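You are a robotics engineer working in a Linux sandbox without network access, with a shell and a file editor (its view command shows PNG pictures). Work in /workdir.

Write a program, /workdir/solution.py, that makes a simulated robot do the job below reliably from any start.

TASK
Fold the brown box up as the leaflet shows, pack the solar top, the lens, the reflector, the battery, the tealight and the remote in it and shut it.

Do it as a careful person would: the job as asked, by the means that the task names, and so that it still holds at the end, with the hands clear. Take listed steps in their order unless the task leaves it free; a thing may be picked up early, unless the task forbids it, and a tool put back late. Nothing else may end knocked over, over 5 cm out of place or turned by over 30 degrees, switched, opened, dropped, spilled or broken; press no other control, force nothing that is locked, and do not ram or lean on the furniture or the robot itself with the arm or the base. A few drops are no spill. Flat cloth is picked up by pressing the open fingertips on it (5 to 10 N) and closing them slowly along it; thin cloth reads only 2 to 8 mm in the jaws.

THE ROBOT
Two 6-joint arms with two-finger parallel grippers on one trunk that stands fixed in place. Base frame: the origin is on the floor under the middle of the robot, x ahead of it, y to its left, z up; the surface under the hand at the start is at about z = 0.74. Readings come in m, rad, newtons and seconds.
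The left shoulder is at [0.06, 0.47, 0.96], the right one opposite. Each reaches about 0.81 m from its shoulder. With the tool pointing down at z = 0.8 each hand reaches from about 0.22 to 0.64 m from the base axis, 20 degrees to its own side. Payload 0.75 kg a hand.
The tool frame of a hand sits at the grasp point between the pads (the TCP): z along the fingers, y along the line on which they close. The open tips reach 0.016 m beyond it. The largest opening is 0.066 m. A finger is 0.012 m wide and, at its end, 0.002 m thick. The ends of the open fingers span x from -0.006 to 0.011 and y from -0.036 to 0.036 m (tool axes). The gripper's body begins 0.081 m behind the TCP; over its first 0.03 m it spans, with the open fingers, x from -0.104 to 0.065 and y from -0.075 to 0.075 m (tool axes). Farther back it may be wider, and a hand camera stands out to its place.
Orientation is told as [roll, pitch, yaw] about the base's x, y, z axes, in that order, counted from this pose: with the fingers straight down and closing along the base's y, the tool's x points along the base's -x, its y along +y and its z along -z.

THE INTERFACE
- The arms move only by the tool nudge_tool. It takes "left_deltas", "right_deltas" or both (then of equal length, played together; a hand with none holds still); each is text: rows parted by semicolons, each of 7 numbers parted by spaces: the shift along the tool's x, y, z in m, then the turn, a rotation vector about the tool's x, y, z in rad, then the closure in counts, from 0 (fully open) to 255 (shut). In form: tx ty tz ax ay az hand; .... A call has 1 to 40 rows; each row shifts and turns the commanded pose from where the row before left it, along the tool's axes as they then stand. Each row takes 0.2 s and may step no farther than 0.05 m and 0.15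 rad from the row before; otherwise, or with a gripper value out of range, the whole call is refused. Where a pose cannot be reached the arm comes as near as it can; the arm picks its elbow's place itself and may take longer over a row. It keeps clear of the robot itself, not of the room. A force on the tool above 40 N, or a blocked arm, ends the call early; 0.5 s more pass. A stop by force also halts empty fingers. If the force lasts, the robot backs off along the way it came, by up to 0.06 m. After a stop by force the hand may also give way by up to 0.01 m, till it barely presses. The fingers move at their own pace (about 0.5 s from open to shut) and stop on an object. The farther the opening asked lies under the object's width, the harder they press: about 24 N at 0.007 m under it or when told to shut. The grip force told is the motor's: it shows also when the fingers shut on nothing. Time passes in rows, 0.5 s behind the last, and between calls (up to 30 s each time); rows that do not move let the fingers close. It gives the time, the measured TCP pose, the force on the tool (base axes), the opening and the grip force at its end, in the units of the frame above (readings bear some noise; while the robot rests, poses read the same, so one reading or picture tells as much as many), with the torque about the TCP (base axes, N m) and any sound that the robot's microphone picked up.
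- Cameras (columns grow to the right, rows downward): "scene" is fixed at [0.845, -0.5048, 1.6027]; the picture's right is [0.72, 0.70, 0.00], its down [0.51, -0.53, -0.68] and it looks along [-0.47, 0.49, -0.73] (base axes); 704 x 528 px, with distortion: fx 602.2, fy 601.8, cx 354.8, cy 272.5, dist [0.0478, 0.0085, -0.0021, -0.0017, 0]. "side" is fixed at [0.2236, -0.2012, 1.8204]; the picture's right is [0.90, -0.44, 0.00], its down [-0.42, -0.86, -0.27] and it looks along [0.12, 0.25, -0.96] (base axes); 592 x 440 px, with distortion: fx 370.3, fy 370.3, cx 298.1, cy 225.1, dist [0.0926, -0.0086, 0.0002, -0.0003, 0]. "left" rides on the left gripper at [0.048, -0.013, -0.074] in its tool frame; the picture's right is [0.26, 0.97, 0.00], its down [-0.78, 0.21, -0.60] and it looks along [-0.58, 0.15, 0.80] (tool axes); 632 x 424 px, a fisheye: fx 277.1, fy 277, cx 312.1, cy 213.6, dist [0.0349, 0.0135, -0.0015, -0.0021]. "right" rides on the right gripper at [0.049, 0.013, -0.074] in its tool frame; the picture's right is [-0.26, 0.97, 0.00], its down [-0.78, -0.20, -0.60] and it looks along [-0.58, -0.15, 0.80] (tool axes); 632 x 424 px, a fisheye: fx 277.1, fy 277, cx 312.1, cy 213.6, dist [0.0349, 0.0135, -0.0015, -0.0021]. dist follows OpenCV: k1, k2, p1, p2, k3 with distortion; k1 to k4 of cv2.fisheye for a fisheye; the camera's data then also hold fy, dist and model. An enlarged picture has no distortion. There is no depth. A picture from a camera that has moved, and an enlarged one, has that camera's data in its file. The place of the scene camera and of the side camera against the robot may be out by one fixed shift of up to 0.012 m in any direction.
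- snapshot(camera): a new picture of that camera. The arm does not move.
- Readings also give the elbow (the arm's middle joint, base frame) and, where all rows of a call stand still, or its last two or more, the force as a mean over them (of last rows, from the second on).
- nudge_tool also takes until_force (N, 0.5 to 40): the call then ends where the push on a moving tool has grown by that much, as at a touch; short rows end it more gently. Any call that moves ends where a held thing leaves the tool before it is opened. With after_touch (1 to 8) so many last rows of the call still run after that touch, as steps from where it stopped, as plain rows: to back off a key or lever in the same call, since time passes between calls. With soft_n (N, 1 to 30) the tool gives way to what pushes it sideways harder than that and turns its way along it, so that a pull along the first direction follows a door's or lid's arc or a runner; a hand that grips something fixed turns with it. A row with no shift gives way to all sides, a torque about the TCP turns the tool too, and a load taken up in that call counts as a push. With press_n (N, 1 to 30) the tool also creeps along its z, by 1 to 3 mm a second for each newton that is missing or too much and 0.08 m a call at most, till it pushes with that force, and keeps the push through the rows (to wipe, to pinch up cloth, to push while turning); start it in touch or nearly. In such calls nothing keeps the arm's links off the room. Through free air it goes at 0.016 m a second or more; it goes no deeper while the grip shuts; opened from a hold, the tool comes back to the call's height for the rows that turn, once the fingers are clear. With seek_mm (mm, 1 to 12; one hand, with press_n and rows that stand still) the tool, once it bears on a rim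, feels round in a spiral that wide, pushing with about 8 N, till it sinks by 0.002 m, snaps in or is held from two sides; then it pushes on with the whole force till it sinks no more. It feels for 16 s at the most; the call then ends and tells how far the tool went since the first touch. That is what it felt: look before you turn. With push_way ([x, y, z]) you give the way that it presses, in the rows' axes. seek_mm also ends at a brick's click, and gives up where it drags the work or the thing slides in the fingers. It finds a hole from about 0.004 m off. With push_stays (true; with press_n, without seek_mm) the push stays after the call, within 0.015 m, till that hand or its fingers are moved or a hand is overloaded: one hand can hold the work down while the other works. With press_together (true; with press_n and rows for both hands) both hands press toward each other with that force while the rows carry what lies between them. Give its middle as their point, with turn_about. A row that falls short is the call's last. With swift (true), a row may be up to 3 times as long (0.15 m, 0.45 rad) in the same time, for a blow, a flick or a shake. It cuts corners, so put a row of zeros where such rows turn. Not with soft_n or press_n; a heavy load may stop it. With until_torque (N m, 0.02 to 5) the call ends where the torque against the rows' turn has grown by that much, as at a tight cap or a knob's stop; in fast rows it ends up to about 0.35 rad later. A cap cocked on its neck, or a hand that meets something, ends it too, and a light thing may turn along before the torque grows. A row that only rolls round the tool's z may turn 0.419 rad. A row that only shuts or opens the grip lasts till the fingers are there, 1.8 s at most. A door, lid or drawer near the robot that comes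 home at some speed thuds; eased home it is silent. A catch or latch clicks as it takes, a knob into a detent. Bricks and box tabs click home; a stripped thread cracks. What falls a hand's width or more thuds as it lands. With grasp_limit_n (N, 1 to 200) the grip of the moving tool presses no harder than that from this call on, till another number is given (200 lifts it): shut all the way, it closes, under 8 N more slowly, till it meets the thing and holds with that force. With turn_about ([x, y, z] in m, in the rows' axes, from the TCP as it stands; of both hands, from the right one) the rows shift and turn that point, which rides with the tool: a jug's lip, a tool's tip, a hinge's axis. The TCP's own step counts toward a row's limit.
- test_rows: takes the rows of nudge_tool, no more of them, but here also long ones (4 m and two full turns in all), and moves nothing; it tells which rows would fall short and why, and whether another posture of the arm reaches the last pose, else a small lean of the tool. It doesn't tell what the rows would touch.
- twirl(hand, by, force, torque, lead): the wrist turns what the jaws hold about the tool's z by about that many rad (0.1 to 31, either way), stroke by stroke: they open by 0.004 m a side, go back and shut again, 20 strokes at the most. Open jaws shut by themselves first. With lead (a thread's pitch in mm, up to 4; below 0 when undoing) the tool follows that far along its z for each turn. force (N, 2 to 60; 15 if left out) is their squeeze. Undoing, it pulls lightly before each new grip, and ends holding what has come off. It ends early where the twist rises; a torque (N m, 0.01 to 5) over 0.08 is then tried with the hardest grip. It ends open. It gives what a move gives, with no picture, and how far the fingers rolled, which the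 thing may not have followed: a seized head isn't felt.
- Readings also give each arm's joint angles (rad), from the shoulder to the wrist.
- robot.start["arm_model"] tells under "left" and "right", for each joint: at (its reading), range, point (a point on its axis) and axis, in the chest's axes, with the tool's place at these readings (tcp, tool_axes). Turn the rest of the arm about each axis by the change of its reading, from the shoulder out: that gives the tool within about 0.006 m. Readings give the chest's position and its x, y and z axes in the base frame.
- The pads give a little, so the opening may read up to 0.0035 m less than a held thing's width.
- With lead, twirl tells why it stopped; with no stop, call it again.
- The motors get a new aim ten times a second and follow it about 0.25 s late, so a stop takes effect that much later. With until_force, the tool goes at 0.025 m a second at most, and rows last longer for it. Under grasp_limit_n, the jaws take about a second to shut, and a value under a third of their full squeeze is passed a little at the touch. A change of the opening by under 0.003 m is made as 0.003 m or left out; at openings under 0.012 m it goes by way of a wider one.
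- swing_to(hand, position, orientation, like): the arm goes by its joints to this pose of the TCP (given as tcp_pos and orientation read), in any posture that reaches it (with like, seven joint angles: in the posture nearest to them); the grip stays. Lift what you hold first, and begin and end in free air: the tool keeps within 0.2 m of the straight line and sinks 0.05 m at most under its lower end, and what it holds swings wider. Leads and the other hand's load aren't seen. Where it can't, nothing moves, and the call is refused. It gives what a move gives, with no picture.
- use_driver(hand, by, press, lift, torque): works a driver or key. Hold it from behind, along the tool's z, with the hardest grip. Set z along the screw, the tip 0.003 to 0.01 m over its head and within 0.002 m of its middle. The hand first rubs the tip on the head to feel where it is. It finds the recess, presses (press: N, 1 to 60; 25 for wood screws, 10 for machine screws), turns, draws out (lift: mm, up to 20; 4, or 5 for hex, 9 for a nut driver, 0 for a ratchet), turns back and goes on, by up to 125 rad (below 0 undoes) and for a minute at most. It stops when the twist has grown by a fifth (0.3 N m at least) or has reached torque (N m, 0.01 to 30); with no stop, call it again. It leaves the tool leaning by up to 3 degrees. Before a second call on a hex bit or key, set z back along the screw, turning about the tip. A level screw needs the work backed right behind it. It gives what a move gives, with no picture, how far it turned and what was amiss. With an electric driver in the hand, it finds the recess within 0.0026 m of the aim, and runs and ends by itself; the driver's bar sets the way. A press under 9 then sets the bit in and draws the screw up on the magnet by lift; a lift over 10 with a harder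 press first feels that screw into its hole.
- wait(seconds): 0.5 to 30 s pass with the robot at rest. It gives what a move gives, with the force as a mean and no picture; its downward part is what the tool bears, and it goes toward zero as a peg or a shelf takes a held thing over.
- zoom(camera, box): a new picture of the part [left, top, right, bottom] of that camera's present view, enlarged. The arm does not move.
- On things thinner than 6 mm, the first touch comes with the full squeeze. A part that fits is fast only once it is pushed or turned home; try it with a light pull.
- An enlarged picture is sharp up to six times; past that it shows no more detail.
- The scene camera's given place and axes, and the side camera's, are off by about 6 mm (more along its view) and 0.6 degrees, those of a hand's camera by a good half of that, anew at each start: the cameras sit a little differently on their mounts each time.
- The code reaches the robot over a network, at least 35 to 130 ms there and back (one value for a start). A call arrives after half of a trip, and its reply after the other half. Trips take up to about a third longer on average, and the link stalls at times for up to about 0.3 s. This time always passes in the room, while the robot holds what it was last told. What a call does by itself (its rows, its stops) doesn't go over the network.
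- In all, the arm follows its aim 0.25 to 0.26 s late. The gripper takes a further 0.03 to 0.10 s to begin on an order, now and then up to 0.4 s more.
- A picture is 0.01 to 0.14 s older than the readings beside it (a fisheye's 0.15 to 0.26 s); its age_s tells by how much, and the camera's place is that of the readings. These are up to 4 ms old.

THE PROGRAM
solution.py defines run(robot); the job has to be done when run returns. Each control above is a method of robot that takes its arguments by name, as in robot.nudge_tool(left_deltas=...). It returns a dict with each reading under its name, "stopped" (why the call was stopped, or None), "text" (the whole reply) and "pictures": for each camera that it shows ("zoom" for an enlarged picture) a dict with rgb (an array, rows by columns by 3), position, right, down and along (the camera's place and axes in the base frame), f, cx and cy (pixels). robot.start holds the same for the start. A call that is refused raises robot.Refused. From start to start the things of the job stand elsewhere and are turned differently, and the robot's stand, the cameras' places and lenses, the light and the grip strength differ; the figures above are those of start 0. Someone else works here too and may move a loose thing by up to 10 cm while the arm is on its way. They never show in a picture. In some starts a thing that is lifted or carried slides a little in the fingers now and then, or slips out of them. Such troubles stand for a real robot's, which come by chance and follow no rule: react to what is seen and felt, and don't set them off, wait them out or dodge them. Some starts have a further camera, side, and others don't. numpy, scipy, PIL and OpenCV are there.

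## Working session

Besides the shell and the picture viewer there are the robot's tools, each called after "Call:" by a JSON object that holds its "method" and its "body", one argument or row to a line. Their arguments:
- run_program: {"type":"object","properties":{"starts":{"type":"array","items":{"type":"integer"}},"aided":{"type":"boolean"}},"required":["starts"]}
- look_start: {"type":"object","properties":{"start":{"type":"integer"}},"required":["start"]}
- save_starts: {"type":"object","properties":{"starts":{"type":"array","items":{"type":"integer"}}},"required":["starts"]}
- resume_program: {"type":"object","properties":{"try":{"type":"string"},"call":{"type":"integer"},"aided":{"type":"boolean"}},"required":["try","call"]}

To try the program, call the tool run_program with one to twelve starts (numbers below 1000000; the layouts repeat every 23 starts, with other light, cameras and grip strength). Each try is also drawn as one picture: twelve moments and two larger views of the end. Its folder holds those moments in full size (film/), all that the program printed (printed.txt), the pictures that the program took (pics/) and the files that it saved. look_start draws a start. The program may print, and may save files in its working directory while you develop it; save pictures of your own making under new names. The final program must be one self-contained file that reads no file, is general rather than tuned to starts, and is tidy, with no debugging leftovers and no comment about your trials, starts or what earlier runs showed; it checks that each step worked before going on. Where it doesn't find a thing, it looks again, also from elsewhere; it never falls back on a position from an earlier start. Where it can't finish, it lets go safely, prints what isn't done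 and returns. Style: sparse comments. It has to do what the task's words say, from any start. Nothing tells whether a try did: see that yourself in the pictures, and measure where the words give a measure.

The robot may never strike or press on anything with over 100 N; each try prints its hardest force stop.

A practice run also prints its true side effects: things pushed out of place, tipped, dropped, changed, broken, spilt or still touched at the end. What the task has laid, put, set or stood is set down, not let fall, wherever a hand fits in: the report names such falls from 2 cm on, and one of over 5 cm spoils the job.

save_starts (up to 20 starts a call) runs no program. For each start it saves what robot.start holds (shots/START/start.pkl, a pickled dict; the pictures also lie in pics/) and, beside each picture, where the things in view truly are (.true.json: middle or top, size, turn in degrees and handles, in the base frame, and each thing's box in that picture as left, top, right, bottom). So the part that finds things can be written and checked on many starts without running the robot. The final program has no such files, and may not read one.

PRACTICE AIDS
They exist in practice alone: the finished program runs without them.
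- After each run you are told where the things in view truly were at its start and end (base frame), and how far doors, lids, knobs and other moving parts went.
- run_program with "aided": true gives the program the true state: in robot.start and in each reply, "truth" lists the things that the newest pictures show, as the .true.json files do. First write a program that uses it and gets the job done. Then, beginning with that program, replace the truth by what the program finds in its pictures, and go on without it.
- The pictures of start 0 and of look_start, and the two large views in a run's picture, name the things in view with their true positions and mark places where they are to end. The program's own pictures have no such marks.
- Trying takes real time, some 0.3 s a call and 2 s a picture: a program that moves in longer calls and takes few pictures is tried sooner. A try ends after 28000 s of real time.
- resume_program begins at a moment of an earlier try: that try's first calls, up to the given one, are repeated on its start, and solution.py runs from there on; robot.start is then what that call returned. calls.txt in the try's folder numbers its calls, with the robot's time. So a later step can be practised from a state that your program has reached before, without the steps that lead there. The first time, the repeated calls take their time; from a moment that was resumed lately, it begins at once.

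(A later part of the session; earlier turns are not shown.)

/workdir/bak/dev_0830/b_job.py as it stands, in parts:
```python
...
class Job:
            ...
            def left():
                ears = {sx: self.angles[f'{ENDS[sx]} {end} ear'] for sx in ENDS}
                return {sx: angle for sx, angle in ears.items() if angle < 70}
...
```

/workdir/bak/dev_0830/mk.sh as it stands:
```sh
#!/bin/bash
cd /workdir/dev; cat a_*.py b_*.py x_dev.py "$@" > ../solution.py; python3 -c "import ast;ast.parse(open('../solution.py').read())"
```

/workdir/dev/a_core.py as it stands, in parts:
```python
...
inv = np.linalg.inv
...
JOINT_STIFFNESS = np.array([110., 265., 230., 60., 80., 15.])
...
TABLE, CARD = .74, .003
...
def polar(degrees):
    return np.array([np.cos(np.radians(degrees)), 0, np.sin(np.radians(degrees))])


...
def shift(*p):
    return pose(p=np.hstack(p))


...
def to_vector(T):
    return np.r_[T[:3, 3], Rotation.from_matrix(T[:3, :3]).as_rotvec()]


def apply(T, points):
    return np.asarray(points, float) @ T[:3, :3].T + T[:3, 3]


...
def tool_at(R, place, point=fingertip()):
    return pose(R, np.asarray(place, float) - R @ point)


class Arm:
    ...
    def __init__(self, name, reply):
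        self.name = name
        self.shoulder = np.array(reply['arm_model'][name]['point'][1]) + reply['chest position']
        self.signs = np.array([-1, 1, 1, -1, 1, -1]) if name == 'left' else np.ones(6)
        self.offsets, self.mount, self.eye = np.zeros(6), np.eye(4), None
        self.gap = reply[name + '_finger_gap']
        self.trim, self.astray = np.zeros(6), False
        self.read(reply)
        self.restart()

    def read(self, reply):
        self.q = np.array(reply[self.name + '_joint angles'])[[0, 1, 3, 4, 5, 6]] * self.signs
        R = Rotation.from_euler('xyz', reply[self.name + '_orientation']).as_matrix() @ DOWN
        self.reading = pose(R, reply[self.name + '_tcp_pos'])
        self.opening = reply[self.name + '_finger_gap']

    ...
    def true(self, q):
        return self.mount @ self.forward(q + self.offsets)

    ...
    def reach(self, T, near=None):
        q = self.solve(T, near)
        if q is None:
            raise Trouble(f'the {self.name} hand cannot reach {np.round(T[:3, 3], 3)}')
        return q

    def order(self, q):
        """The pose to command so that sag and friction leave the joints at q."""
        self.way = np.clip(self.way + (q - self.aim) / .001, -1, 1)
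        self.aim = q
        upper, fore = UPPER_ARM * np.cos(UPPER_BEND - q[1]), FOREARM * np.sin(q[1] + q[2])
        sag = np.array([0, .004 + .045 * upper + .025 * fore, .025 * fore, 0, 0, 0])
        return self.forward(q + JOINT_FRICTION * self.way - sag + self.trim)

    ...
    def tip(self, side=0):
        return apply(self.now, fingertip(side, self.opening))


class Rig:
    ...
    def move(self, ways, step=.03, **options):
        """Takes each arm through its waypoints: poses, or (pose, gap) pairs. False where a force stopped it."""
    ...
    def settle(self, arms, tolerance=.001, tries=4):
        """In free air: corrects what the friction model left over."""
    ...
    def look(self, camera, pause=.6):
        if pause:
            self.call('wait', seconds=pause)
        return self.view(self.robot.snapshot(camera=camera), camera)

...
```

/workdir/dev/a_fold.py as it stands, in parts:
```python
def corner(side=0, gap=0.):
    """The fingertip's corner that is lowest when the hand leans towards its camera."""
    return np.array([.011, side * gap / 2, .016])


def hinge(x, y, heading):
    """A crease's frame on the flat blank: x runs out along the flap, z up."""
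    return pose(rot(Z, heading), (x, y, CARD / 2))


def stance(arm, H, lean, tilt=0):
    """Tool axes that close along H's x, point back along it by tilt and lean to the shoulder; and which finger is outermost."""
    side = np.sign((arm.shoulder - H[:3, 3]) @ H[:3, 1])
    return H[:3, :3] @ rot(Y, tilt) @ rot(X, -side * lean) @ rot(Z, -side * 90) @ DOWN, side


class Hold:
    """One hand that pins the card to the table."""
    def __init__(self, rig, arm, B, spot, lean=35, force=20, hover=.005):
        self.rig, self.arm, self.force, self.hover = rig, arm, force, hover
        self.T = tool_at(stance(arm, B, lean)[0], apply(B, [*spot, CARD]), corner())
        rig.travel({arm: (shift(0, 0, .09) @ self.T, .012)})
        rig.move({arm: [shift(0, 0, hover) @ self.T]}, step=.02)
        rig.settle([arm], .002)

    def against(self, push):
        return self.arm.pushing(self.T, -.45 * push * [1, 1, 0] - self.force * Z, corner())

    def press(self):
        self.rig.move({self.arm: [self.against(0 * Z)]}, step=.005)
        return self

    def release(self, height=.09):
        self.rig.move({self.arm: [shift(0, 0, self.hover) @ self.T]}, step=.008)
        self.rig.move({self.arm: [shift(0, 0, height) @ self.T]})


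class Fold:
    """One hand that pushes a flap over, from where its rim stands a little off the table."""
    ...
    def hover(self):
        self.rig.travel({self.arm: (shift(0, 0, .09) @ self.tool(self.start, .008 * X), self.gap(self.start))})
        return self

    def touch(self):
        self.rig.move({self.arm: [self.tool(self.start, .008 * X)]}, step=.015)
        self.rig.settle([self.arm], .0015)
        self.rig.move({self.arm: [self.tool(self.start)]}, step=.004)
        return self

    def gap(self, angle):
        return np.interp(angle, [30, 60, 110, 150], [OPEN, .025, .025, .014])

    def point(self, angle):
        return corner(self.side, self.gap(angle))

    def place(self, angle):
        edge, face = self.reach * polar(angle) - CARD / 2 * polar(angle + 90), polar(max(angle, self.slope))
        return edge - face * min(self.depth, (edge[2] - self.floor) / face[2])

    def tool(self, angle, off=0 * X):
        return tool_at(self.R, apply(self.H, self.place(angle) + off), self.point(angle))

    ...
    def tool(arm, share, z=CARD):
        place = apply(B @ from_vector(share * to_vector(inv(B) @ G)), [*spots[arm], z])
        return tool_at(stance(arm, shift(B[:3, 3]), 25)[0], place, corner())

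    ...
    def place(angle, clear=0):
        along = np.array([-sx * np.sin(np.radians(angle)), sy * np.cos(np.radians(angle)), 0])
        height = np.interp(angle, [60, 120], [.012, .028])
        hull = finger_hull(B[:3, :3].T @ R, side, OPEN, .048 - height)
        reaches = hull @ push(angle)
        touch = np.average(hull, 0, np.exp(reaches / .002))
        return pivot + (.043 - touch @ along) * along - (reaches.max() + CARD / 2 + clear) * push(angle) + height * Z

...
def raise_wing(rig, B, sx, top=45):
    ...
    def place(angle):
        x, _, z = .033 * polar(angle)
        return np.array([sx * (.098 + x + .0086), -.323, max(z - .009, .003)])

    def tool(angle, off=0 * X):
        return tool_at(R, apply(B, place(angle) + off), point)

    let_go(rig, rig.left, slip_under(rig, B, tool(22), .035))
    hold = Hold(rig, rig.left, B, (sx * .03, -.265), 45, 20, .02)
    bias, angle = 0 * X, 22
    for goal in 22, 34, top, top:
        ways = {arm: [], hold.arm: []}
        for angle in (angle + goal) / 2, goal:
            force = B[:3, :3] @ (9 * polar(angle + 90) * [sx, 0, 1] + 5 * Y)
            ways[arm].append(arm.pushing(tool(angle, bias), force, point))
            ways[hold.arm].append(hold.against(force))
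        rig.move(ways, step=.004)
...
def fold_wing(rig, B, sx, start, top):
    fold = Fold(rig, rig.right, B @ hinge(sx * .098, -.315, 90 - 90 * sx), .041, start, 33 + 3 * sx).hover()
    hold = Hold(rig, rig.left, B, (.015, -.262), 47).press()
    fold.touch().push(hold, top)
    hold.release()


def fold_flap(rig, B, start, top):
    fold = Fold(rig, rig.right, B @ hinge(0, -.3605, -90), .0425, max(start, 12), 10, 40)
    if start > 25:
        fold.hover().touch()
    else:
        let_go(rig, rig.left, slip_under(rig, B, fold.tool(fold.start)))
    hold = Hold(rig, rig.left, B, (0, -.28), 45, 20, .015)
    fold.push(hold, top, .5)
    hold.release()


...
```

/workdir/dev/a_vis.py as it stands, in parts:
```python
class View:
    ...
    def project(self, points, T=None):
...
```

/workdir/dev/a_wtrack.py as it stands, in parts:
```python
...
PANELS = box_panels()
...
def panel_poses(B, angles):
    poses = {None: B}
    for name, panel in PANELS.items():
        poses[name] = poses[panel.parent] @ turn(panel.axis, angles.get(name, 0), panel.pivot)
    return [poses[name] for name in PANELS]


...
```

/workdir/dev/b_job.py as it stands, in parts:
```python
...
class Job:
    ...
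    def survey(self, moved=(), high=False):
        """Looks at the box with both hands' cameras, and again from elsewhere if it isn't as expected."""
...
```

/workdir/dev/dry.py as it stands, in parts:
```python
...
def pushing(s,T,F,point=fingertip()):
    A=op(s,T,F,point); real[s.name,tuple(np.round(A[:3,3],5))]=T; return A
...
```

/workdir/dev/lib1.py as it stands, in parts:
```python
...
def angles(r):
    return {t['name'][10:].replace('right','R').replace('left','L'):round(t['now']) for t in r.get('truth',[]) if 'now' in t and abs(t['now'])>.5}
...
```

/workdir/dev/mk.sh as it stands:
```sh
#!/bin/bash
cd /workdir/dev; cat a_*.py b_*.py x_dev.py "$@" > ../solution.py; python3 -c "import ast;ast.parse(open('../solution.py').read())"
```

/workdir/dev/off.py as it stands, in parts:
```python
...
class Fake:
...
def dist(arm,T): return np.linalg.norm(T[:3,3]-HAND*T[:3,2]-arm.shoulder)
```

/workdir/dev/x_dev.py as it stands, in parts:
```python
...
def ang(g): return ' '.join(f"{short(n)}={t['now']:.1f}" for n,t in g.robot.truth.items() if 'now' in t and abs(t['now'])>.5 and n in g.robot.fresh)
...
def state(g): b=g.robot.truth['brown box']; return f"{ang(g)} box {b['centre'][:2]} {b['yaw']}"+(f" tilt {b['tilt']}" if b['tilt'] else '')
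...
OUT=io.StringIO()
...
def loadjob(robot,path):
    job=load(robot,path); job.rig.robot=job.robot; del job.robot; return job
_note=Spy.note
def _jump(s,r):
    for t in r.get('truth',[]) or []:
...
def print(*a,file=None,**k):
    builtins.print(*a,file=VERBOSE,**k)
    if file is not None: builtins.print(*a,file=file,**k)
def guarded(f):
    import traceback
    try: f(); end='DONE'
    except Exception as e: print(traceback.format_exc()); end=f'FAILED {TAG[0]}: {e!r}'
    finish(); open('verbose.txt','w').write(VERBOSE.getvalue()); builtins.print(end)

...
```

```bash
cd /workdir/dev; cat > x41.py <<'EOF'
def run(robot):
    job=loadjob(robot,'057_start8/c554'); g=job.rig
    def shot(name):
        v=g.look('right'); img=v.rgb[...,::-1].copy()
        img=cv2.resize(img,None,fx=2,fy=2,interpolation=cv2.INTER_CUBIC)
        for s in (1,-1):
            u=v.project(g.right.tip(s))*2+.5; cv2.circle(img,tuple(int(k) for k in u),3,(0,0,255),-1)
        A=dict(job.angles); A['far wing']=g.robot.truth['brown box left lid wing']['now']
        for T,p in zip(panel_poses(job.B,A),PANELS.values()):
            for u in v.project(apply(T,p.rim))*2+.5: cv2.circle(img,tuple(int(k) for k in u),1,(0,255,0),-1)
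        cv2.imwrite(name+'.png',img)
    def f():
        for k,(y,lean) in enumerate([(-.315,36),(-.295,36)]):
            B=job.B; sx=1
            fold=Fold(g,g.right,B@hinge(.098,y,0),.041,job.angles['far wing'],lean).hover()
            hold=Hold(g,g.left,B,(.015,-.262),47).press()
            fold.touch(); arm=g.right
            def tell(s,a):
                print(s,1000*(apply(inv(fold.H)@arm.now,fold.point(a))-fold.place(a)),'gap',1000*arm.gap,1000*arm.opening,'q-aim',1000*(arm.q-arm.aim),'trim',1000*arm.trim,'F',g.robot.last['right_ft_force'],state(g),file=OUT)
            tell('touch',fold.start); shot(f'v{k}_touch')
            angle=fold.start; bias=0*X
            for goal in fold.start+2,fold.start+12,fold.start+22:
                ways={arm:[],hold.arm:[]}
                for angle in (angle+goal)/2,goal:
                    way=polar(max(angle+90,fold.slope+85))
                    force=fold.H[:3,:3]@way*min(2.5+.135*angle,7)/(way@polar(angle+90))
                    ways[arm].append((arm.pushing(fold.tool(angle,bias),force,fold.point(angle)),fold.gap(angle)))
                    ways[hold.arm].append(hold.against(force))
                g.move(ways,step=.005); tell(f'a {angle:.0f}',angle); shot(f'v{k}_{angle:.0f}')
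                bias=bias-.6*(apply(inv(fold.H)@arm.now,fold.point(angle))-fold.place(angle))
            back=[fold.tool(30),fold.tool(25,.008*X)]
            g.move({arm:back+[shift(0,0,.05)@back[-1]],hold.arm:[hold.against(0*Z)]},step=.008); hold.release()
            job.survey(['far wing'])
    guarded(f); builtins.print(OUT.getvalue())
EOF
./mk.sh x41.py
```

```text
(no output)
```

Call:
{"method": "resume_program", "body": {
  "try": "057_start8",
  "call": 554,
  "aided": true
}}

```text
start 8: the program ran to its end; ended at 1291 s after 61 calls; force stops 0; side effects: none; picture: runs/058_start8/film.png
truly, at the start (base frame, m): brown box middle [0.41, -0.03, 0.741], turned 165.0 degrees; solar top middle [0.28, 0.269, 0.75], turned -10.0 degrees; brown box inside top [0.409, -0.031, 0.743], turned 165.0 degrees; lens middle [0.265, 0.374, 0.751], turned -22.0 degrees; reflector middle [0.406, 0.276, 0.752], turned -12.0 degrees; battery middle [0.393, 0.367, 0.748], turned -7.0 degrees; tealight middle [0.562, 0.226, 0.753], turned -6.0 degrees; remote middle [0.5, 0.35, 0.748], turned -16.0 degrees; brown box right side middle [0.287, 0.004, 0.741], turned to 0.0 degrees (shut 90.0, open 0.0); brown box right front ear middle [0.322, 0.132, 0.741], turned to -0.0 degrees (shut 90.0, open 0.0); brown box right back ear middle [0.252, -0.123, 0.741], turned to 0.0 degrees (shut 90.0, open 0.0); brown box front wall middle [0.445, 0.098, 0.741], turned to -0.0 degrees (shut 90.0, open 0.0); brown box wall top middle [0.452, 0.126, 0.741], turned to -0.0 degrees (shut 90.0, open 0.0); brown box inner wall middle [0.46, 0.153, 0.741], turned to 0.0 degrees (shut 90.0, open 0.0); brown box back wall middle [0.374, -0.157, 0.741], turned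 to -0.0 degrees (shut 90.0, open 0.0); brown box left side middle [0.532, -0.064, 0.741], turned to 0.0 degrees (shut 90.0, open 0.0)
truly, at the end (base frame, m): brown box middle [0.39, 0.19, 0.741], turned 178.0 degrees; solar top middle [0.428, 0.126, 0.753], turned -12.0 degrees; brown box inside top [0.39, 0.189, 0.743], turned 178.0 degrees; lens middle [0.35, 0.132, 0.754], turned -100.0 degrees; reflector middle [0.429, 0.184, 0.755], turned -29.0 degrees; battery middle [0.352, 0.192, 0.751], turned -95.0 degrees; tealight middle [0.351, 0.239, 0.756], turned -52.0 degrees; remote middle [0.433, 0.241, 0.751], turned -93.0 degrees; brown box wall top middle [0.395, 0.294, 0.793], turned to 85.4 degrees (shut 90.0, open 0.0); brown box right side middle [0.289, 0.195, 0.767], turned to 90.2 degrees (shut 90.0, open 0.0); brown box right lid wing middle [0.262, -0.067, 0.742], turned to 0.8 degrees (shut 90.0, open 0.0); brown box inner wall middle [0.395, 0.29, 0.768], turned to 93.8 degrees (shut 90.0, open 0.0); brown box front wall middle [0.395, 0.297, 0.767], turned to 89.5 degrees (shut 90.0, open 0.0); brown box lid middle [0.379, -0.069, 0.741], turned to 0.0 degrees (shut 90.0, open 0.0); brown box lid flap middle [0.374, -0.191, 0.742], turned to 0.4 degrees (shut 90.0, open 0.0); brown box left front ear middle [0.467, 0.291, 0.767], turned to 89.6 degrees (shut 90.0, open 0.0)
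truly, parts that move: brown box right side turns from 90 (shut) to 0 (open) degrees: 0 at the start, -0.1 to 152.5 on the way, 90.2 at the end; brown box right front ear turns from 90 (shut) to 0 (open) degrees: -0 at the start, -51 to 155.9 on the way, 89.6 at the end; brown box right back ear turns from 90 (shut) to 0 (open) degrees: 0 at the start, -51 to 154.3 on the way, 90.3 at the end; brown box front wall turns from 90 (shut) to 0 (open) degrees: -0 at the start, -0.1 to 90.9 on the way, 89.5 at the end; brown box wall top turns from 90 (shut) to 0 (open) degrees: -0 at the start, -0 to 98.2 on the way, 85.4 at the end; brown box inner wall turns from 90 (shut) to 0 (open) degrees: 0 at the start, 0 to 110.4 on the way, 93.8 at the end; brown box back wall turns from 90 (shut) to 0 (open) degrees: -0 at the start, -3.1 to 12.5 on the way, -0 at the end; brown box left side turns from 90 (shut) to 0 (open) degrees: 0 at the start, 0 to 154.6 on the way, 90.3 at the end
DONE
touch [ 1.6  0.6 -3.2] gap 66.0 66.0 q-aim [-0.4  9.6 -6.   5.4 -5.8 -3. ] trim [ -2.6   2.9  14.8 -14.1  -4.5   3.6] F [17.3, 8.3, -8.0] Nlidwing=0.8 Flidwing=26.4 Fbear=86.3 Nbear=90.4 Fside=90.3 box [0.394, 0.187] -180.0
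a 29 [-1.5  0.7  2.3] gap 66.0 66.0 q-aim [-27.5  -2.4  -5.1  10.5 -10.6  -4.7] trim [ -2.6   2.9  14.8 -14.1  -4.5   3.6] F [17.6, 5.8, -6.3] Nlidwing=0.8 Flidwing=35.5 Fbear=86.3 Nbear=90.4 Fside=90.3 box [0.394, 0.187] -180.0
a 39 [-4.7  0.2 -1.3] gap 54.07603878586491 54.4 q-aim [-21.5  -2.9   1.5  -1.7  -6.3   3.4] trim [ -2.6   2.9  14.8 -14.1  -4.5   3.6] F [-3.8, -2.4, -3.4] Nlidwing=0.8 Flidwing=36.8 Fbear=86.3 Nbear=90.4 Fside=90.3 box [0.393, 0.188] 179.0
a 49 [-5.8  6.6  2.7] gap 40.409372119198245 40.800000000000004 q-aim [-7.4 -3.5 -5.3  0.3  7.4  4.5] trim [ -2.6   2.9  14.8 -14.1  -4.5   3.6] F [-3.7, -1.9, -2.7] Nlidwing=0.8 Flidwing=23.6 Fbear=86.3 Nbear=90.3 Fside=90.3 box [0.393, 0.189] 179.0
 q95 [1 -0 -0.1] Fwing=21/0 @0.394,0.189,-1
touch [ 2.4  0.3 -0.7] gap 66.0 66.0 q-aim [-1.6  6.  -8.8  0.4 -0.8 -2.1] trim [ -5.6   1.7  15.  -10.1  -2.6  -4.5] F [16.4, 7.5, -7.9] Nlidwing=0.8 Flidwing=21.5 Fbear=86.3 Nbear=90.3 Fside=90.3 box [0.393, 0.189] 179.0
a 23 [-0.8 -0.1  4.6] gap 66.0 66.0 q-aim [-30.1  -8.1  -1.6   8.3 -10.2  -8.1] trim [ -5.6   1.7  15.  -10.1  -2.6  -4.5] F [14.9, 4.1, -5.1] Nlidwing=0.8 Flidwing=30.7 Fbear=86.3 Nbear=90.3 Fside=90.3 box [0.393, 0.189] 179.0
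a 33 [-1.6 -0.5 -0.7] gap 61.36776304495295 61.6 q-aim [-32.1  -2.7  -2.1   6.7  -7.2 -14.2] trim [ -5.6   1.7  15.  -10.1  -2.6  -4.5] F [4.5, -0.5, -6.8] Nlidwing=0.8 Flidwing=32.6 Fbear=86.3 Nbear=90.3 Fside=90.3 box [0.392, 0.189] 178.0
a 43 [-2.5  1.5  0.5] gap 47.70109637828628 48.4 q-aim [-24.8  -3.8  -3.6   0.6   1.2  -3.5] trim [ -5.6   1.7  15.  -10.1  -2.6  -4.5] F [-1.0, -2.8, -4.1] Nlidwing=0.8 Flidwing=35.3 Fbear=86.3 Nbear=90.3 Fside=90.3 box [0.39, 0.19] 178.0
 q94 [2 1 -0.4] @0.392,0.191,-2
```

```bash
cd /workdir/runs/058_start8; python3 -c "
import cv2,numpy as np
n=['v0_touch','v0_29','v0_39','v1_43']
im=[cv2.imread(k+'.png')[200:800,200:1100] for k in n]
cv2.imwrite('/tmp/s.png',cv2.resize(np.vstack([np.hstack(im[:2]),np.hstack(im[2:])]),None,fx=.8,fy=.8,interpolation=cv2.INTER_AREA))"
```

```text
(no output)
```

View /tmp/s.png

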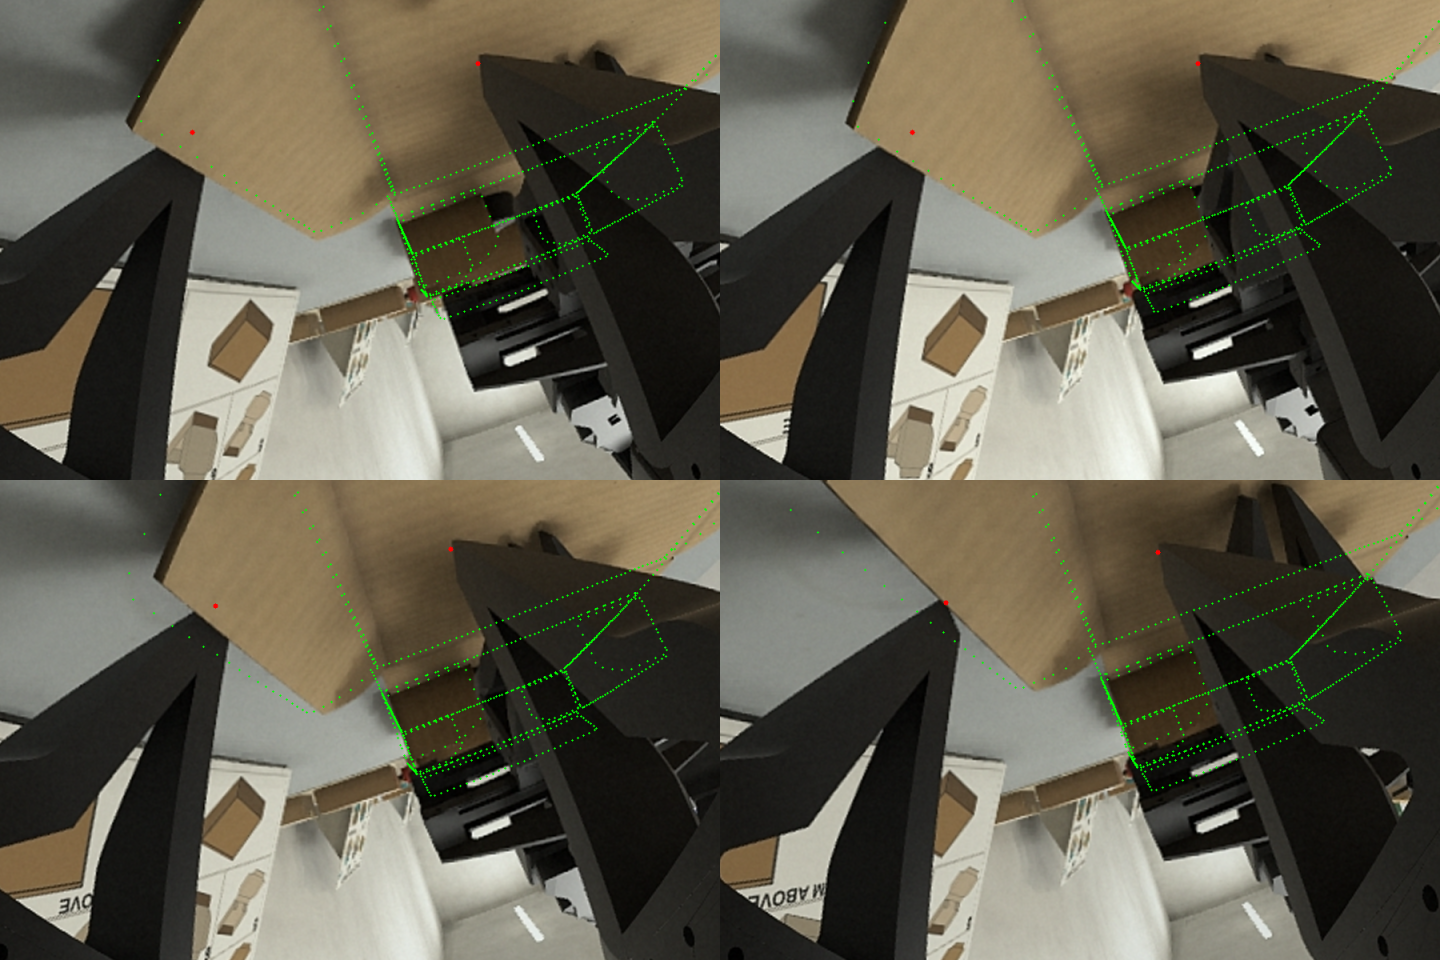

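```bash
cd /workdir/runs; grep -h TEXT 058_start8/verbose.txt 057_start8/verbose.txt | cut -c1-260 | tail; cd ../dev; cat off.py; cat > /tmp/h.py <<'EOF'
import sys
exec(open('/workdir/dev/off.py').read())
np.set_printoptions(precision=1,suppress=True,linewidth=200)
job=loadjob(Fake(8),'057_start8/c554'); g=job.rig; B=job.B
for spot,lean in (((.015,-.262),47),((.03,-.265),45),((.015,-.262),40)):
    T=tool_at(stance(g.left,B,lean)[0],apply(B,[*spot,CARD]),corner()); q=g.left.reach(T)
    A=g.left.pushing(T,-20*Z,corner()); builtins.print(spot,lean,dist(g.left,T),np.round(q,2).tolist(),1000*(g.left.reach(A)-q),1000*(A-T)[:3,3])
builtins.print(1000*g.left.trim,1000*g.right.trim,1000*g.left.offsets,1000*g.right.offsets,1000*to_vector(g.left.mount))
T=Fold(g,g.right,B@hinge(.098,-.315,0),.041,28,36).tool(28); builtins.print(dist(g.right,T),np.round(g.right.reach(T),2).tolist())
EOF
python3 /tmp/h.py
```

```text
TEXT 555 nudge_tool right joints allow a turn about the tool's z of: [4.189, -1.745]
TEXT 557 nudge_tool left joints allow a turn about the tool's z of: [1.745, -4.363]
TEXT 1 nudge_tool left joints allow a turn about the tool's z of: [3.142, -2.793]
TEXT 1 nudge_tool right joints allow a turn about the tool's z of: [2.618, -3.316]
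import glob
src=''.join(open(f).read() for f in sorted(glob.glob('/workdir/dev/[ab]_*.py')))+open('/workdir/dev/x_dev.py').read()
exec(src)
np.set_printoptions(precision=3)
def start(s): return pickle.load(open(f'/workdir/shots/{s}/start.pkl','rb'))
class Fake:
    def __init__(s,n): s.start=start(n); s.Refused=Exception
def dist(arm,T): return np.linalg.norm(T[:3,3]-HAND*T[:3,2]-arm.shoulder)
(0.015, -0.262) 47 0.5319209610578803 [-0.84, 0.99, 1.2, -1.11, 0.57, 1.56] [ 0.8 48.4 31.1 27.  -0.4 -0. ] [-13.6  17.5 -43. ]
(0.03, -0.265) 45 0.5475849815640472 [-0.83, 1.04, 1.08, -0.96, 0.62, 1.41] [ 0.8 49.2 31.6 27.6  5.2 -0. ] [-14.4  17.8 -44.7]
(0.015, -0.262) 40 0.5453484579260052 [-0.87, 1.01, 1.1, -0.79, 0.62, 1.24] [ 0.8 48.6 31.1 24.  10.  -0. ] [-14.3  18.3 -43.3]
[-0.8 -0.9  2.7  9.4  0.  -9.9] [ -5.4   3.8  12.  -15.   -7.4   6. ] [ 3.4  0.2 -4.3  7.7 -0.9 20.5] [ -4.1 -14.   -2.8  16.9   0.3  30.2] [-6.4 -5.   1.  -4.5  5.2  0.1]
0.5171875479943148 [0.45, 0.87, 1.31, 0.76, 0.95, -1.57]
```

```bash
cd /workdir/dev; cat >> x_dev.py <<'EOF'
def felt(arm,point):
    q=arm.q; J=np.array([apply(arm.true(q+e*1e-5),point)-apply(arm.true(q),point) for e in np.eye(6)])/1e-5
    W=np.array([1,1,1,1,1,.3])/np.array([.4,3,1.7,.25,.3,.06])
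    return np.linalg.lstsq(J*W[:,None],JOINT_STIFFNESS*(arm.aim-q)*W,rcond=None)[0]
EOF
cat > x41.py <<'EOF'
def run(robot):
    job=loadjob(robot,'057_start8/c554'); g=job.rig
    def f():
        for k,(spot,lean,share) in enumerate([((.015,-.262),47,1),((.03,-.265),45,1),((.015,-.262),47,1.7)]):
            B=job.B; sx=1
            fold=Fold(g,g.right,B@hinge(.098,-.315,0),.041,job.angles['far wing'],36).hover()
            hold=Hold(g,g.left,B,spot,lean); arm=g.right
            def tell(s,a):
                print(s,'R',1000*(apply(inv(fold.H)@arm.now,fold.point(a))-fold.place(a)),felt(arm,fold.point(a)),'L',1000*(apply(g.left.now,corner())-apply(hold.T,corner())),felt(g.left,corner()),1000*(g.left.aim-g.left.q),np.round(g.robot.last['left_ft_force']),[w for w in ang(g).split() if 'Flid' in w],g.robot.truth['brown box lid']['centre'][:2],file=OUT)
            tell('hov',fold.start); hold.press(); tell('press',fold.start)
            fold.touch(); tell('touch',fold.start)
            angle=fold.start; bias=0*X
            for goal in fold.start+2,fold.start+12,fold.start+22:
                ways={arm:[],hold.arm:[]}
                for angle in (angle+goal)/2,goal:
                    way=polar(max(angle+90,fold.slope+85))
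                    force=fold.H[:3,:3]@way*min(2.5+.135*angle,7)/(way@polar(angle+90))
                    ways[arm].append((arm.pushing(fold.tool(angle,bias),force,fold.point(angle)),fold.gap(angle)))
                    ways[hold.arm].append(hold.against(force*share))
                g.move(ways,step=.005); tell(f'a {angle:.0f}',angle)
                bias=bias-.6*(apply(inv(fold.H)@arm.now,fold.point(angle))-fold.place(angle))
            back=[fold.tool(30),fold.tool(25,.008*X)]
            g.move({arm:back+[shift(0,0,.05)@back[-1]],hold.arm:[hold.against(0*Z)]},step=.008); hold.release()
            job.survey(['far wing'])
    guarded(f); builtins.print(OUT.getvalue())
EOF
./mk.sh x41.py
```

```text
(no output)
```

Call:
{"method": "resume_program", "body": {
  "try": "057_start8",
  "call": 554,
  "aided": true
}}

```text
start 8: the program ran to its end; ended at 1334 s after 70 calls; force stops 0; side effects: none; picture: runs/059_start8/film.png
truly, at the start (base frame, m): brown box middle [0.41, -0.03, 0.741], turned 165.0 degrees; solar top middle [0.28, 0.269, 0.75], turned -10.0 degrees; brown box inside top [0.409, -0.031, 0.743], turned 165.0 degrees; lens middle [0.265, 0.374, 0.751], turned -22.0 degrees; reflector middle [0.406, 0.276, 0.752], turned -12.0 degrees; battery middle [0.393, 0.367, 0.748], turned -7.0 degrees; tealight middle [0.562, 0.226, 0.753], turned -6.0 degrees; remote middle [0.5, 0.35, 0.748], turned -16.0 degrees; brown box right side middle [0.287, 0.004, 0.741], turned to 0.0 degrees (shut 90.0, open 0.0); brown box right front ear middle [0.322, 0.132, 0.741], turned to -0.0 degrees (shut 90.0, open 0.0); brown box right back ear middle [0.252, -0.123, 0.741], turned to 0.0 degrees (shut 90.0, open 0.0);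 brown box front wall middle [0.445, 0.098, 0.741], turned to -0.0 degrees (shut 90.0, open 0.0); brown box wall top middle [0.452, 0.126, 0.741], turned to -0.0 degrees (shut 90.0, open 0.0); brown box inner wall middle [0.46, 0.153, 0.741], turned to 0.0 degrees (shut 90.0, open 0.0); brown box back wall middle [0.374, -0.157, 0.741], turned to -0.0 degrees (shut 90.0, open 0.0); brown box left side middle [0.532, -0.064, 0.741], turned to 0.0 degrees (shut 90.0, open 0.0)
truly, at the end (base frame, m): brown box middle [0.392, 0.19, 0.741], turned 176.0 degrees; solar top middle [0.428, 0.126, 0.753], turned -13.0 degrees; brown box inside top [0.392, 0.189, 0.743], turned 176.0 degrees; lens middle [0.35, 0.133, 0.754], turned -101.0 degrees; reflector middle [0.43, 0.183, 0.755], turned -31.0 degrees; battery middle [0.353, 0.192, 0.751], turned -95.0 degrees; tealight middle [0.352, 0.24, 0.756], turned -54.0 degrees; remote middle [0.435, 0.24, 0.751], turned -94.0 degrees; brown box wall top middle [0.398, 0.294, 0.793], turned to 85.4 degrees (shut 90.0, open 0.0); brown box right side middle [0.29, 0.197, 0.767], turned to 90.2 degrees (shut 90.0, open 0.0); brown box right lid wing middle [0.257, -0.064, 0.742], turned to 0.8 degrees (shut 90.0, open 0.0); brown box inner wall middle [0.398, 0.29, 0.768], turned to 93.8 degrees (shut 90.0, open 0.0); brown box front wall middle [0.399, 0.297, 0.767], turned to 89.5 degrees (shut 90.0, open 0.0); brown box lid middle [0.375, -0.068, 0.741], turned to 0.0 degrees (shut 90.0, open 0.0); brown box lid flap middle [0.366, -0.191, 0.742], turned to 0.4 degrees (shut 90.0, open 0.0); brown box right back ear middle [0.312, 0.092, 0.767], turned to 90.3 degrees (shut 90.0, open 0.0)
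truly, parts that move: brown box right side turns from 90 (shut) to 0 (open) degrees: 0 at the start, 0 to 90.2 on the way, 90.2 at the end; brown box right front ear turns from 90 (shut) to 0 (open) degrees: -0 at the start, -0 to -0 on the way, -0 at the end; brown box right back ear turns from 90 (shut) to 0 (open) degrees: 0 at the start, 0 to 90.4 on the way, 90.3 at the end; brown box front wall turns from 90 (shut) to 0 (open) degrees: -0 at the start, -0 to 89.5 on the way, 89.5 at the end; brown box wall top turns from 90 (shut) to 0 (open) degrees: -0 at the start, -0 to 85.4 on the way, 85.4 at the end; brown box inner wall turns from 90 (shut) to 0 (open) degrees: 0 at the start, 0 to 93.8 on the way, 93.8 at the end; brown box back wall turns from 90 (shut) to 0 (open) degrees: -0 at the start, -0.1 to -0 on the way, -0 at the end; brown box left side turns from 90 (shut) to 0 (open) degrees: 0 at the start, 0 to 90.3 on the way, 90.3 at the end
R [-1.8 -0.3  1.9] [-5.   2.6 -4.9] L [12.1  8.5 -2.7] [  2.4  -4.4 -14. ] [-0.7 42.8 32.1  2.9 -4.9 10.9] [-2.  2. 15.] ['Flidwing=33.7'] [0.395, -0.072]
a 39 R [-3.9 -0.8 -0.5] [-4.1  2.6 -2.1] L [13.2  9.1 -2.6] [  2.2  -4.8 -15.1] [-3.4 42.9 32.3  4.9 -4.5  7.8] [ 2. -1. 15.] ['Flidwing=36.6'] [0.39, -0.071]
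a 49 R [-7.2  9.6  2.6] [-1.5 -0.4  0.3] L [10.6  7.7 -2.9] [  1.8  -3.3 -15.6] [-0.8 43.1 30.5  9.8 -3.8  3.6] [ 2. -3. 15.] ['Flidwing=23.8'] [0.386, -0.07]
 q94 [2 0 -0.4] Nbear=88/90 @0.394,0.189,-1
hov R [12.2 -2.1 92.1] [-1.9  0.1 -0.8] L [-0.2  0.9  4.5] [ 1.8 -3.3 -3.1] [-2.1 -0.8 -0.2  1.3 -5.7 -4.2] [-10.  10.   6.] ['Flidwing=23.8'] [0.386, -0.07]
press R [12.2 -2.1 92.1] [-1.9  0.1 -0.8] L [-0.5  2.8 -2.6] [  0.9  -2.  -18.2] [-1.2 48.9 25.4 20.8  0.7 -0.7] [-3.  4. 27.] ['Flidwing=23.8'] [0.386, -0.07]
touch R [3.6 1.8 2.1] [-0.9 -0.6 -0.4] L [ 0.5  3.2 -2.3] [  0.8  -2.4 -20. ] [-3.2 48.9 25.4 24.8  0.7 -2.7] [-3.  4. 28.] ['Flidwing=24.6'] [0.386, -0.07]
a 28 R [0.1 1.4 7.1] [-4.4  3.1 -6.2] L [-0.1  2.9 -2.2] [  5.1  -3.3 -16.4] [ 16.2  46.9  24.9  14.1 -10.9  -0.1] [-3.  2. 17.] ['Flidwing=34.4'] [0.386, -0.07]
a 38 R [-0.5  1.   4.1] [-4.5  2.6 -6.3] L [-0.6  2.5 -2.3] [  5.1  -3.  -13. ] [ 17.8  46.9  27.    5.  -10.7  10.8] [-10.   8.  19.] ['Flidwing=39.6'] [0.385, -0.071]
a 48 R [-0.5 -1.   2.4] [-2.5  4.  -5. ] L [-1.9  1.1 -1.9] [  4.1  -1.2 -15.9] [18.3 47.1 25.3 16.9 -7.9 -1.4] [-1. -1. 19.] ['Flidwing=47.2'] [0.384, -0.071]
 q95 [2 1 0.1] @0.395,0.189,-2
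hov R [ 8.6 -1.4 95. ] [-1.1 -0.1 -2.4] L [-0.6  0.1  4.1] [ 2.2 -3.5  4.4] [  1.2  -2.6   7.  -20.5  -5.   22.8] [-1.  1. -5.] ['Flidwing=24.3'] [0.384, -0.071]
press R [ 8.4 -1.5 93.9] [-1.2 -0.2 -2.2] L [-1.2  2.3 -3.1] [ -2.2   3.7 -14. ] [ 2.1 49.5 19.8 24.   5.7  0.1] [-3.  4. 26.] ['Flidwing=24.3'] [0.384, -0.071]
touch R [ 1.5 -0.4 -2. ] [-4.3 -2.9 -0.7] L [-0.5  2.2 -2.7] [ -1.8   3.  -11.9] [ 2.1 49.5 22.8 16.   5.7  7.1] [-5.  5. 27.] ['Flidwing=27.6'] [0.384, -0.071]
a 29 R [-3.8 -0.6 -0.3] [-5.4  2.4 -7.9] L [21.1 12.1 -1.7] [-0.8  0.8 -7.1] [ 1.5 44.  27.7 -1.8  4.2 11.6] [-0.  1. 14.] ['Flidwing=32.1'] [0.381, -0.07]
a 39 R [-4.3  2.4  0.2] [-2.6  2.7 -2.9] L [19.  10.4 -1.5] [-1.   2.1 -6.9] [ 4.5 44.1 27.9  0.2  4.8 11.5] [-3.  3. 14.] ['Flidwing=33.5'] [0.377, -0.069]
a 49 R [-7.2  7.8  1. ] [-1.1 -0.4  0.7] L [16.3 10.1 -2.4] [-0.6  1.6 -9.6] [ 4.1 44.4 24.4  7.2  3.1 11.1] [ 6. -7. 13.] ['Flidwing=24.3'] [0.375, -0.068]
 q96 [1 1 0.3] @0.394,0.191,-4
```

```bash
cd /workdir/dev; python3 - <<'EOF'
s=open('a_core.py').read()
s=s.replace("self.trim, self.astray = np.zeros(6), False","self.trim, self.astray, self.braced = np.zeros(6), False, None")
s=s.replace("""        self.way = np.clip(self.way + (q - self.aim) / .001, -1, 1)
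""","""        self.way = np.clip(self.way + (q - self.aim) / .001 if self.braced is None else (q - self.braced) / .004, -1, 1)
""")
open('a_core.py','w').write(s)
s=open('a_fold.py').read()
s=s.replace("""        rig.settle([arm], .002)

    def against""","""        rig.settle([arm], .002)
        arm.braced = arm.reach(shift(0, 0, hover) @ self.T)

    def against""")
s=s.replace("""    def release(self, height=.09):
""","""    def release(self, height=.09):
        self.arm.braced = None
""")
open('a_fold.py','w').write(s)
s=open('x_dev.py').read()
s=s.replace("job.rig.robot=job.robot; del job.robot; return job","job.rig.robot=job.robot; del job.robot\n    for a in job.rig.arms: a.__dict__.setdefault('braced',None)\n    return job")
open('x_dev.py','w').write(s)
s=open('x41.py').read()
s=s.replace("[((.015,-.262),47,1),((.03,-.265),45,1),((.015,-.262),47,1.7)]","[((.015,-.262),47,1),((.015,-.262),44,0),((.015,-.262),44,1)]").replace("hold.against(force*share)","hold.against(force)")
s=s.replace("hold=Hold(g,g.left,B,spot,lean); arm=g.right","hold=Hold(g,g.left,B,spot,lean); arm=g.right\n            if not share: g.left.braced=None")
s=s.replace("tell('hov',fold.start); hold.press(); tell('press',fold.start)","hold.press()")
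open('x41.py','w').write(s)
EOF
./mk.sh x41.py
```

```text
(no output)
```

Call:
{"method": "resume_program", "body": {
  "try": "057_start8",
  "call": 554,
  "aided": true
}}

```text
start 8: the program ran to its end; ended at 1331 s after 66 calls; force stops 0; side effects: none; picture: runs/060_start8/film.png
truly, at the start (base frame, m): brown box middle [0.41, -0.03, 0.741], turned 165.0 degrees; solar top middle [0.28, 0.269, 0.75], turned -10.0 degrees; brown box inside top [0.409, -0.031, 0.743], turned 165.0 degrees; lens middle [0.265, 0.374, 0.751], turned -22.0 degrees; reflector middle [0.406, 0.276, 0.752], turned -12.0 degrees; battery middle [0.393, 0.367, 0.748], turned -7.0 degrees; tealight middle [0.562, 0.226, 0.753], turned -6.0 degrees; remote middle [0.5, 0.35, 0.748], turned -16.0 degrees; brown box right side middle [0.287, 0.004, 0.741], turned to 0.0 degrees (shut 90.0, open 0.0); brown box right front ear middle [0.322, 0.132, 0.741], turned to -0.0 degrees (shut 90.0, open 0.0); brown box right back ear middle [0.252, -0.123, 0.741], turned to 0.0 degrees (shut 90.0, open 0.0); brown box front wall middle [0.445, 0.098, 0.741], turned to -0.0 degrees (shut 90.0, open 0.0); brown box wall top middle [0.452, 0.126, 0.741], turned to -0.0 degrees (shut 90.0, open 0.0); brown box inner wall middle [0.46, 0.153, 0.741], turned to 0.0 degrees (shut 90.0, open 0.0); brown box back wall middle [0.374, -0.157, 0.741], turned to -0.0 degrees (shut 90.0, open 0.0); brown box left side middle [0.532, -0.064, 0.741], turned to 0.0 degrees (shut 90.0, open 0.0)
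truly, at the end (base frame, m): brown box middle [0.395, 0.187, 0.741], turned 179.0 degrees; solar top middle [0.433, 0.124, 0.753], turned -10.0 degrees; brown box inside top [0.395, 0.185, 0.743], turned 179.0 degrees; lens middle [0.355, 0.128, 0.754], turned -98.0 degrees; reflector middle [0.434, 0.181, 0.755], turned -28.0 degrees; battery middle [0.356, 0.187, 0.751], turned -93.0 degrees; tealight middle [0.353, 0.235, 0.756], turned -52.0 degrees; remote middle [0.436, 0.238, 0.751], turned -91.0 degrees; brown box wall top middle [0.396, 0.29, 0.793], turned to 85.4 degrees (shut 90.0, open 0.0); brown box right lid wing middle [0.274, -0.075, 0.742], turned to 0.8 degrees (shut 90.0, open 0.0); brown box right side middle [0.293, 0.188, 0.767], turned to 90.2 degrees (shut 90.0, open 0.0); brown box inner wall middle [0.396, 0.286, 0.768], turned to 93.8 degrees (shut 90.0, open 0.0); brown box front wall middle [0.396, 0.293, 0.767], turned to 89.5 degrees (shut 90.0, open 0.0); brown box lid middle [0.391, -0.073, 0.741], turned to 0.0 degrees (shut 90.0, open 0.0); brown box lid flap middle [0.39, -0.195, 0.742], turned to 0.4 degrees (shut 90.0, open 0.0); brown box right back ear middle [0.321, 0.085, 0.767], turned to 90.3 degrees (shut 90.0, open 0.0)
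truly, parts that move: brown box right side turns from 90 (shut) to 0 (open) degrees: 0 at the start, 0 to 90.2 on the way, 90.2 at the end; brown box right front ear turns from 90 (shut) to 0 (open) degrees: -0 at the start, -0 to -0 on the way, -0 at the end; brown box right back ear turns from 90 (shut) to 0 (open) degrees: 0 at the start, 0 to 90.4 on the way, 90.3 at the end; brown box front wall turns from 90 (shut) to 0 (open) degrees: -0 at the start, -0 to 89.5 on the way, 89.5 at the end; brown box wall top turns from 90 (shut) to 0 (open) degrees: -0 at the start, -0 to 85.4 on the way, 85.4 at the end; brown box inner wall turns from 90 (shut) to 0 (open) degrees: 0 at the start, 0 to 93.8 on the way, 93.8 at the end; brown box back wall turns from 90 (shut) to 0 (open) degrees: -0 at the start, -0.1 to -0 on the way, -0 at the end; brown box left side turns from 90 (shut) to 0 (open) degrees: 0 at the start, 0 to 90.3 on the way, 90.3 at the end
DONE
touch R [ 1.4 -0.9 -3.8] [-6.3 -4.6  6.3] L [-1.   2.4 -1.8] [  0.   -0.4 -19.5] [-0.5 50.8 21.6 27.4 -0.2 -3.8] [-3.  3. 27.] ['Flidwing=26.1'] [0.396, -0.072]
a 29 R [-0.7 -1.2  1.4] [-7.2  1.3 -4.3] L [11.2  9.2 -3.2] [  1.6  -3.  -15.5] [-0.7 44.8 25.1 11.9 -2.9  9.9] [-3.  3. 25.] ['Flidwing=34.7'] [0.396, -0.072]
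a 39 R [-2.9 -1.9  0.2] [-2.3  4.9 -3.3] L [12.7  9.3 -2.4] [  1.4  -3.4 -16.9] [-3.4 44.9 27.3 13.9 -2.5  9.8] [-2.  2. 25.] ['Flidwing=41.8'] [0.393, -0.072]
a 49 R [0.3 0.  1.4] [-3.8  3.2 -3.4] L [13.1  9.1 -2.2] [  0.3  -2.2 -16.7] [-4.8 45.1 27.5 15.8  0.2  9.6] [ 3. -1. 23.] ['Flidwing=42.3'] [0.392, -0.072]
 q95 [1 -1 -0.3] Nbear=88/90 @0.395,0.187,-0
touch R [3.4 0.9 0.2] [-4.3 -3.3  4. ] L [-1.   3.7 -2.6] [  1.1  -2.6 -18.6] [-1.8 50.8 20.7 19.8  0.8 -3.9] [-4.  6. 29.] ['Flidwing=24.6'] [0.392, -0.072]
a 27 R [0.5 0.8 4.4] [-5.1  2.5 -6. ] L [-0.7  4.  -2.8] [  5.6  -4.4 -15.8] [ 15.7  47.8  21.3   9.2 -11.8   5.7] [-9.  9. 19.] ['Flidwing=32.9'] [0.392, -0.072]
a 37 R [ 0.1 -0.1  2.4] [-4.7  2.7 -1.9] L [-1.5  3.2 -2.6] [  5.6  -3.9 -14.8] [ 17.5  47.8  22.4   7.1 -11.7   6.7] [-4.  3. 17.] ['Flidwing=40.2'] [0.392, -0.072]
a 47 R [ 0.5 -0.7  1.5] [-4.4  2.9 -4. ] L [-2.2  2.2 -2.4] [  4.3  -1.7 -15.1] [18.  48.  21.7 13.  -7.8 -1.5] [-5.  4. 18.] ['Flidwing=47.2'] [0.391, -0.073]
 q95 [2 -0 0.4] @0.397,0.187,-1
touch R [ 2.5  0.3 -0.7] [-3.5 -2.4  1.3] L [-2.3  2.6 -2.6] [ -0.2   0.3 -20.1] [  0.4  51.4  17.1  31.3   4.6 -14.7] [ 0. -0. 26.] ['Flidwing=24.9'] [0.391, -0.073]
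a 28 R [-1.1 -0.1  2.4] [-4.3  3.3 -6.4] L [-2.5  2.4 -2.6] [  3.6   0.3 -15.1] [19.9 49.4 16.7 18.7 -5.   1.9] [-11.  11.  28.] ['Flidwing=33.7'] [0.391, -0.073]
a 38 R [-1.  -0.4  1.6] [-3.9  3.2 -2.7] L [-2.7  2.5 -2.7] [  3.8  -0.3 -15.2] [19.5 49.5 16.8 17.6 -5.8  1.9] [-12.  11.  28.] ['Flidwing=42.1'] [0.391, -0.073]
a 48 R [ 0.  -0.5 -0.3] [-6.4  0.9 -0.2] L [-2.6  2.9 -3. ] [  3.5  -0.4 -13.7] [18.1 49.6 17.  13.5 -5.   6.7] [-14.  14.  30.] ['Flidwing=49.1'] [0.391, -0.073]
 q94 [1 -0 0.4] @0.396,0.187,-1
```

```bash
cd /workdir/dev; python3 - <<'EOF'
s=open('a_core.py').read()
s=s.replace("self.trim, self.astray, self.braced = np.zeros(6), False, None","self.trim, self.astray = np.zeros(6), False")
s=s.replace("self.way + (q - self.aim) / .001 if self.braced is None else (q - self.braced) / .004,","self.way + (q - self.aim) / .001,")
open('a_core.py','w').write(s)
s=open('a_fold.py').read()
s=s.replace("        arm.braced = arm.reach(shift(0, 0, hover) @ self.T)\n","").replace("        self.arm.braced = None\n","")
s=s.replace("(sx * .03, -.265), 45, 20, .02)","(sx * .03, -.265), 42, 20, .02)").replace("(.015, -.262), 47)","(.015, -.262), 42)").replace("(0, -.28), 45, 20, .015)","(0, -.28), 42, 20, .015)")
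open('a_fold.py','w').write(s)
EOF
python3 dry.py 14; python3 dry.py 14 .008 -.012 0 2>&1 | tail -22
```

```text
  creasing the near side l.xmin=0.197 r.leaflet=0.028
  creasing the far side l.xmin=0.179
  folding the near side up l.xmin=0.180
  folding the front ears in l.joint=0.063 l.reach=0.015
  folding the front wall hands=0.025 l.q4=0.199
  seating the tabs r.xmin=0.179
  creasing the far wing l.joint=0.068 r.travelz=0.066
  folding the far wing in hands=0.013 l.joint=0.115
  creasing the near wing r.travelz=0.068
  folding the near wing in l.joint=0.113 r.xmin=0.196
  folding the flap in l.joint=0.098
461 calls
40 calls
Traceback (most recent call last):
  File "/workdir/dev/dry.py", line 89, in <module>
    try: JOB.survey(); JOB.fold_sides(); JOB.fold_ears(); JOB.fold_front(); JOB.pack(); JOB.fold_lid(); JOB.shut(); JOB.stand_clear()
                       ~~~~~~~~~~~~~~^^
  File "<string>", line 1321, in fold_sides
  File "<string>", line 1317, in bring_box
  File "<string>", line 1304, in until
Trouble: moving the box did not work
```

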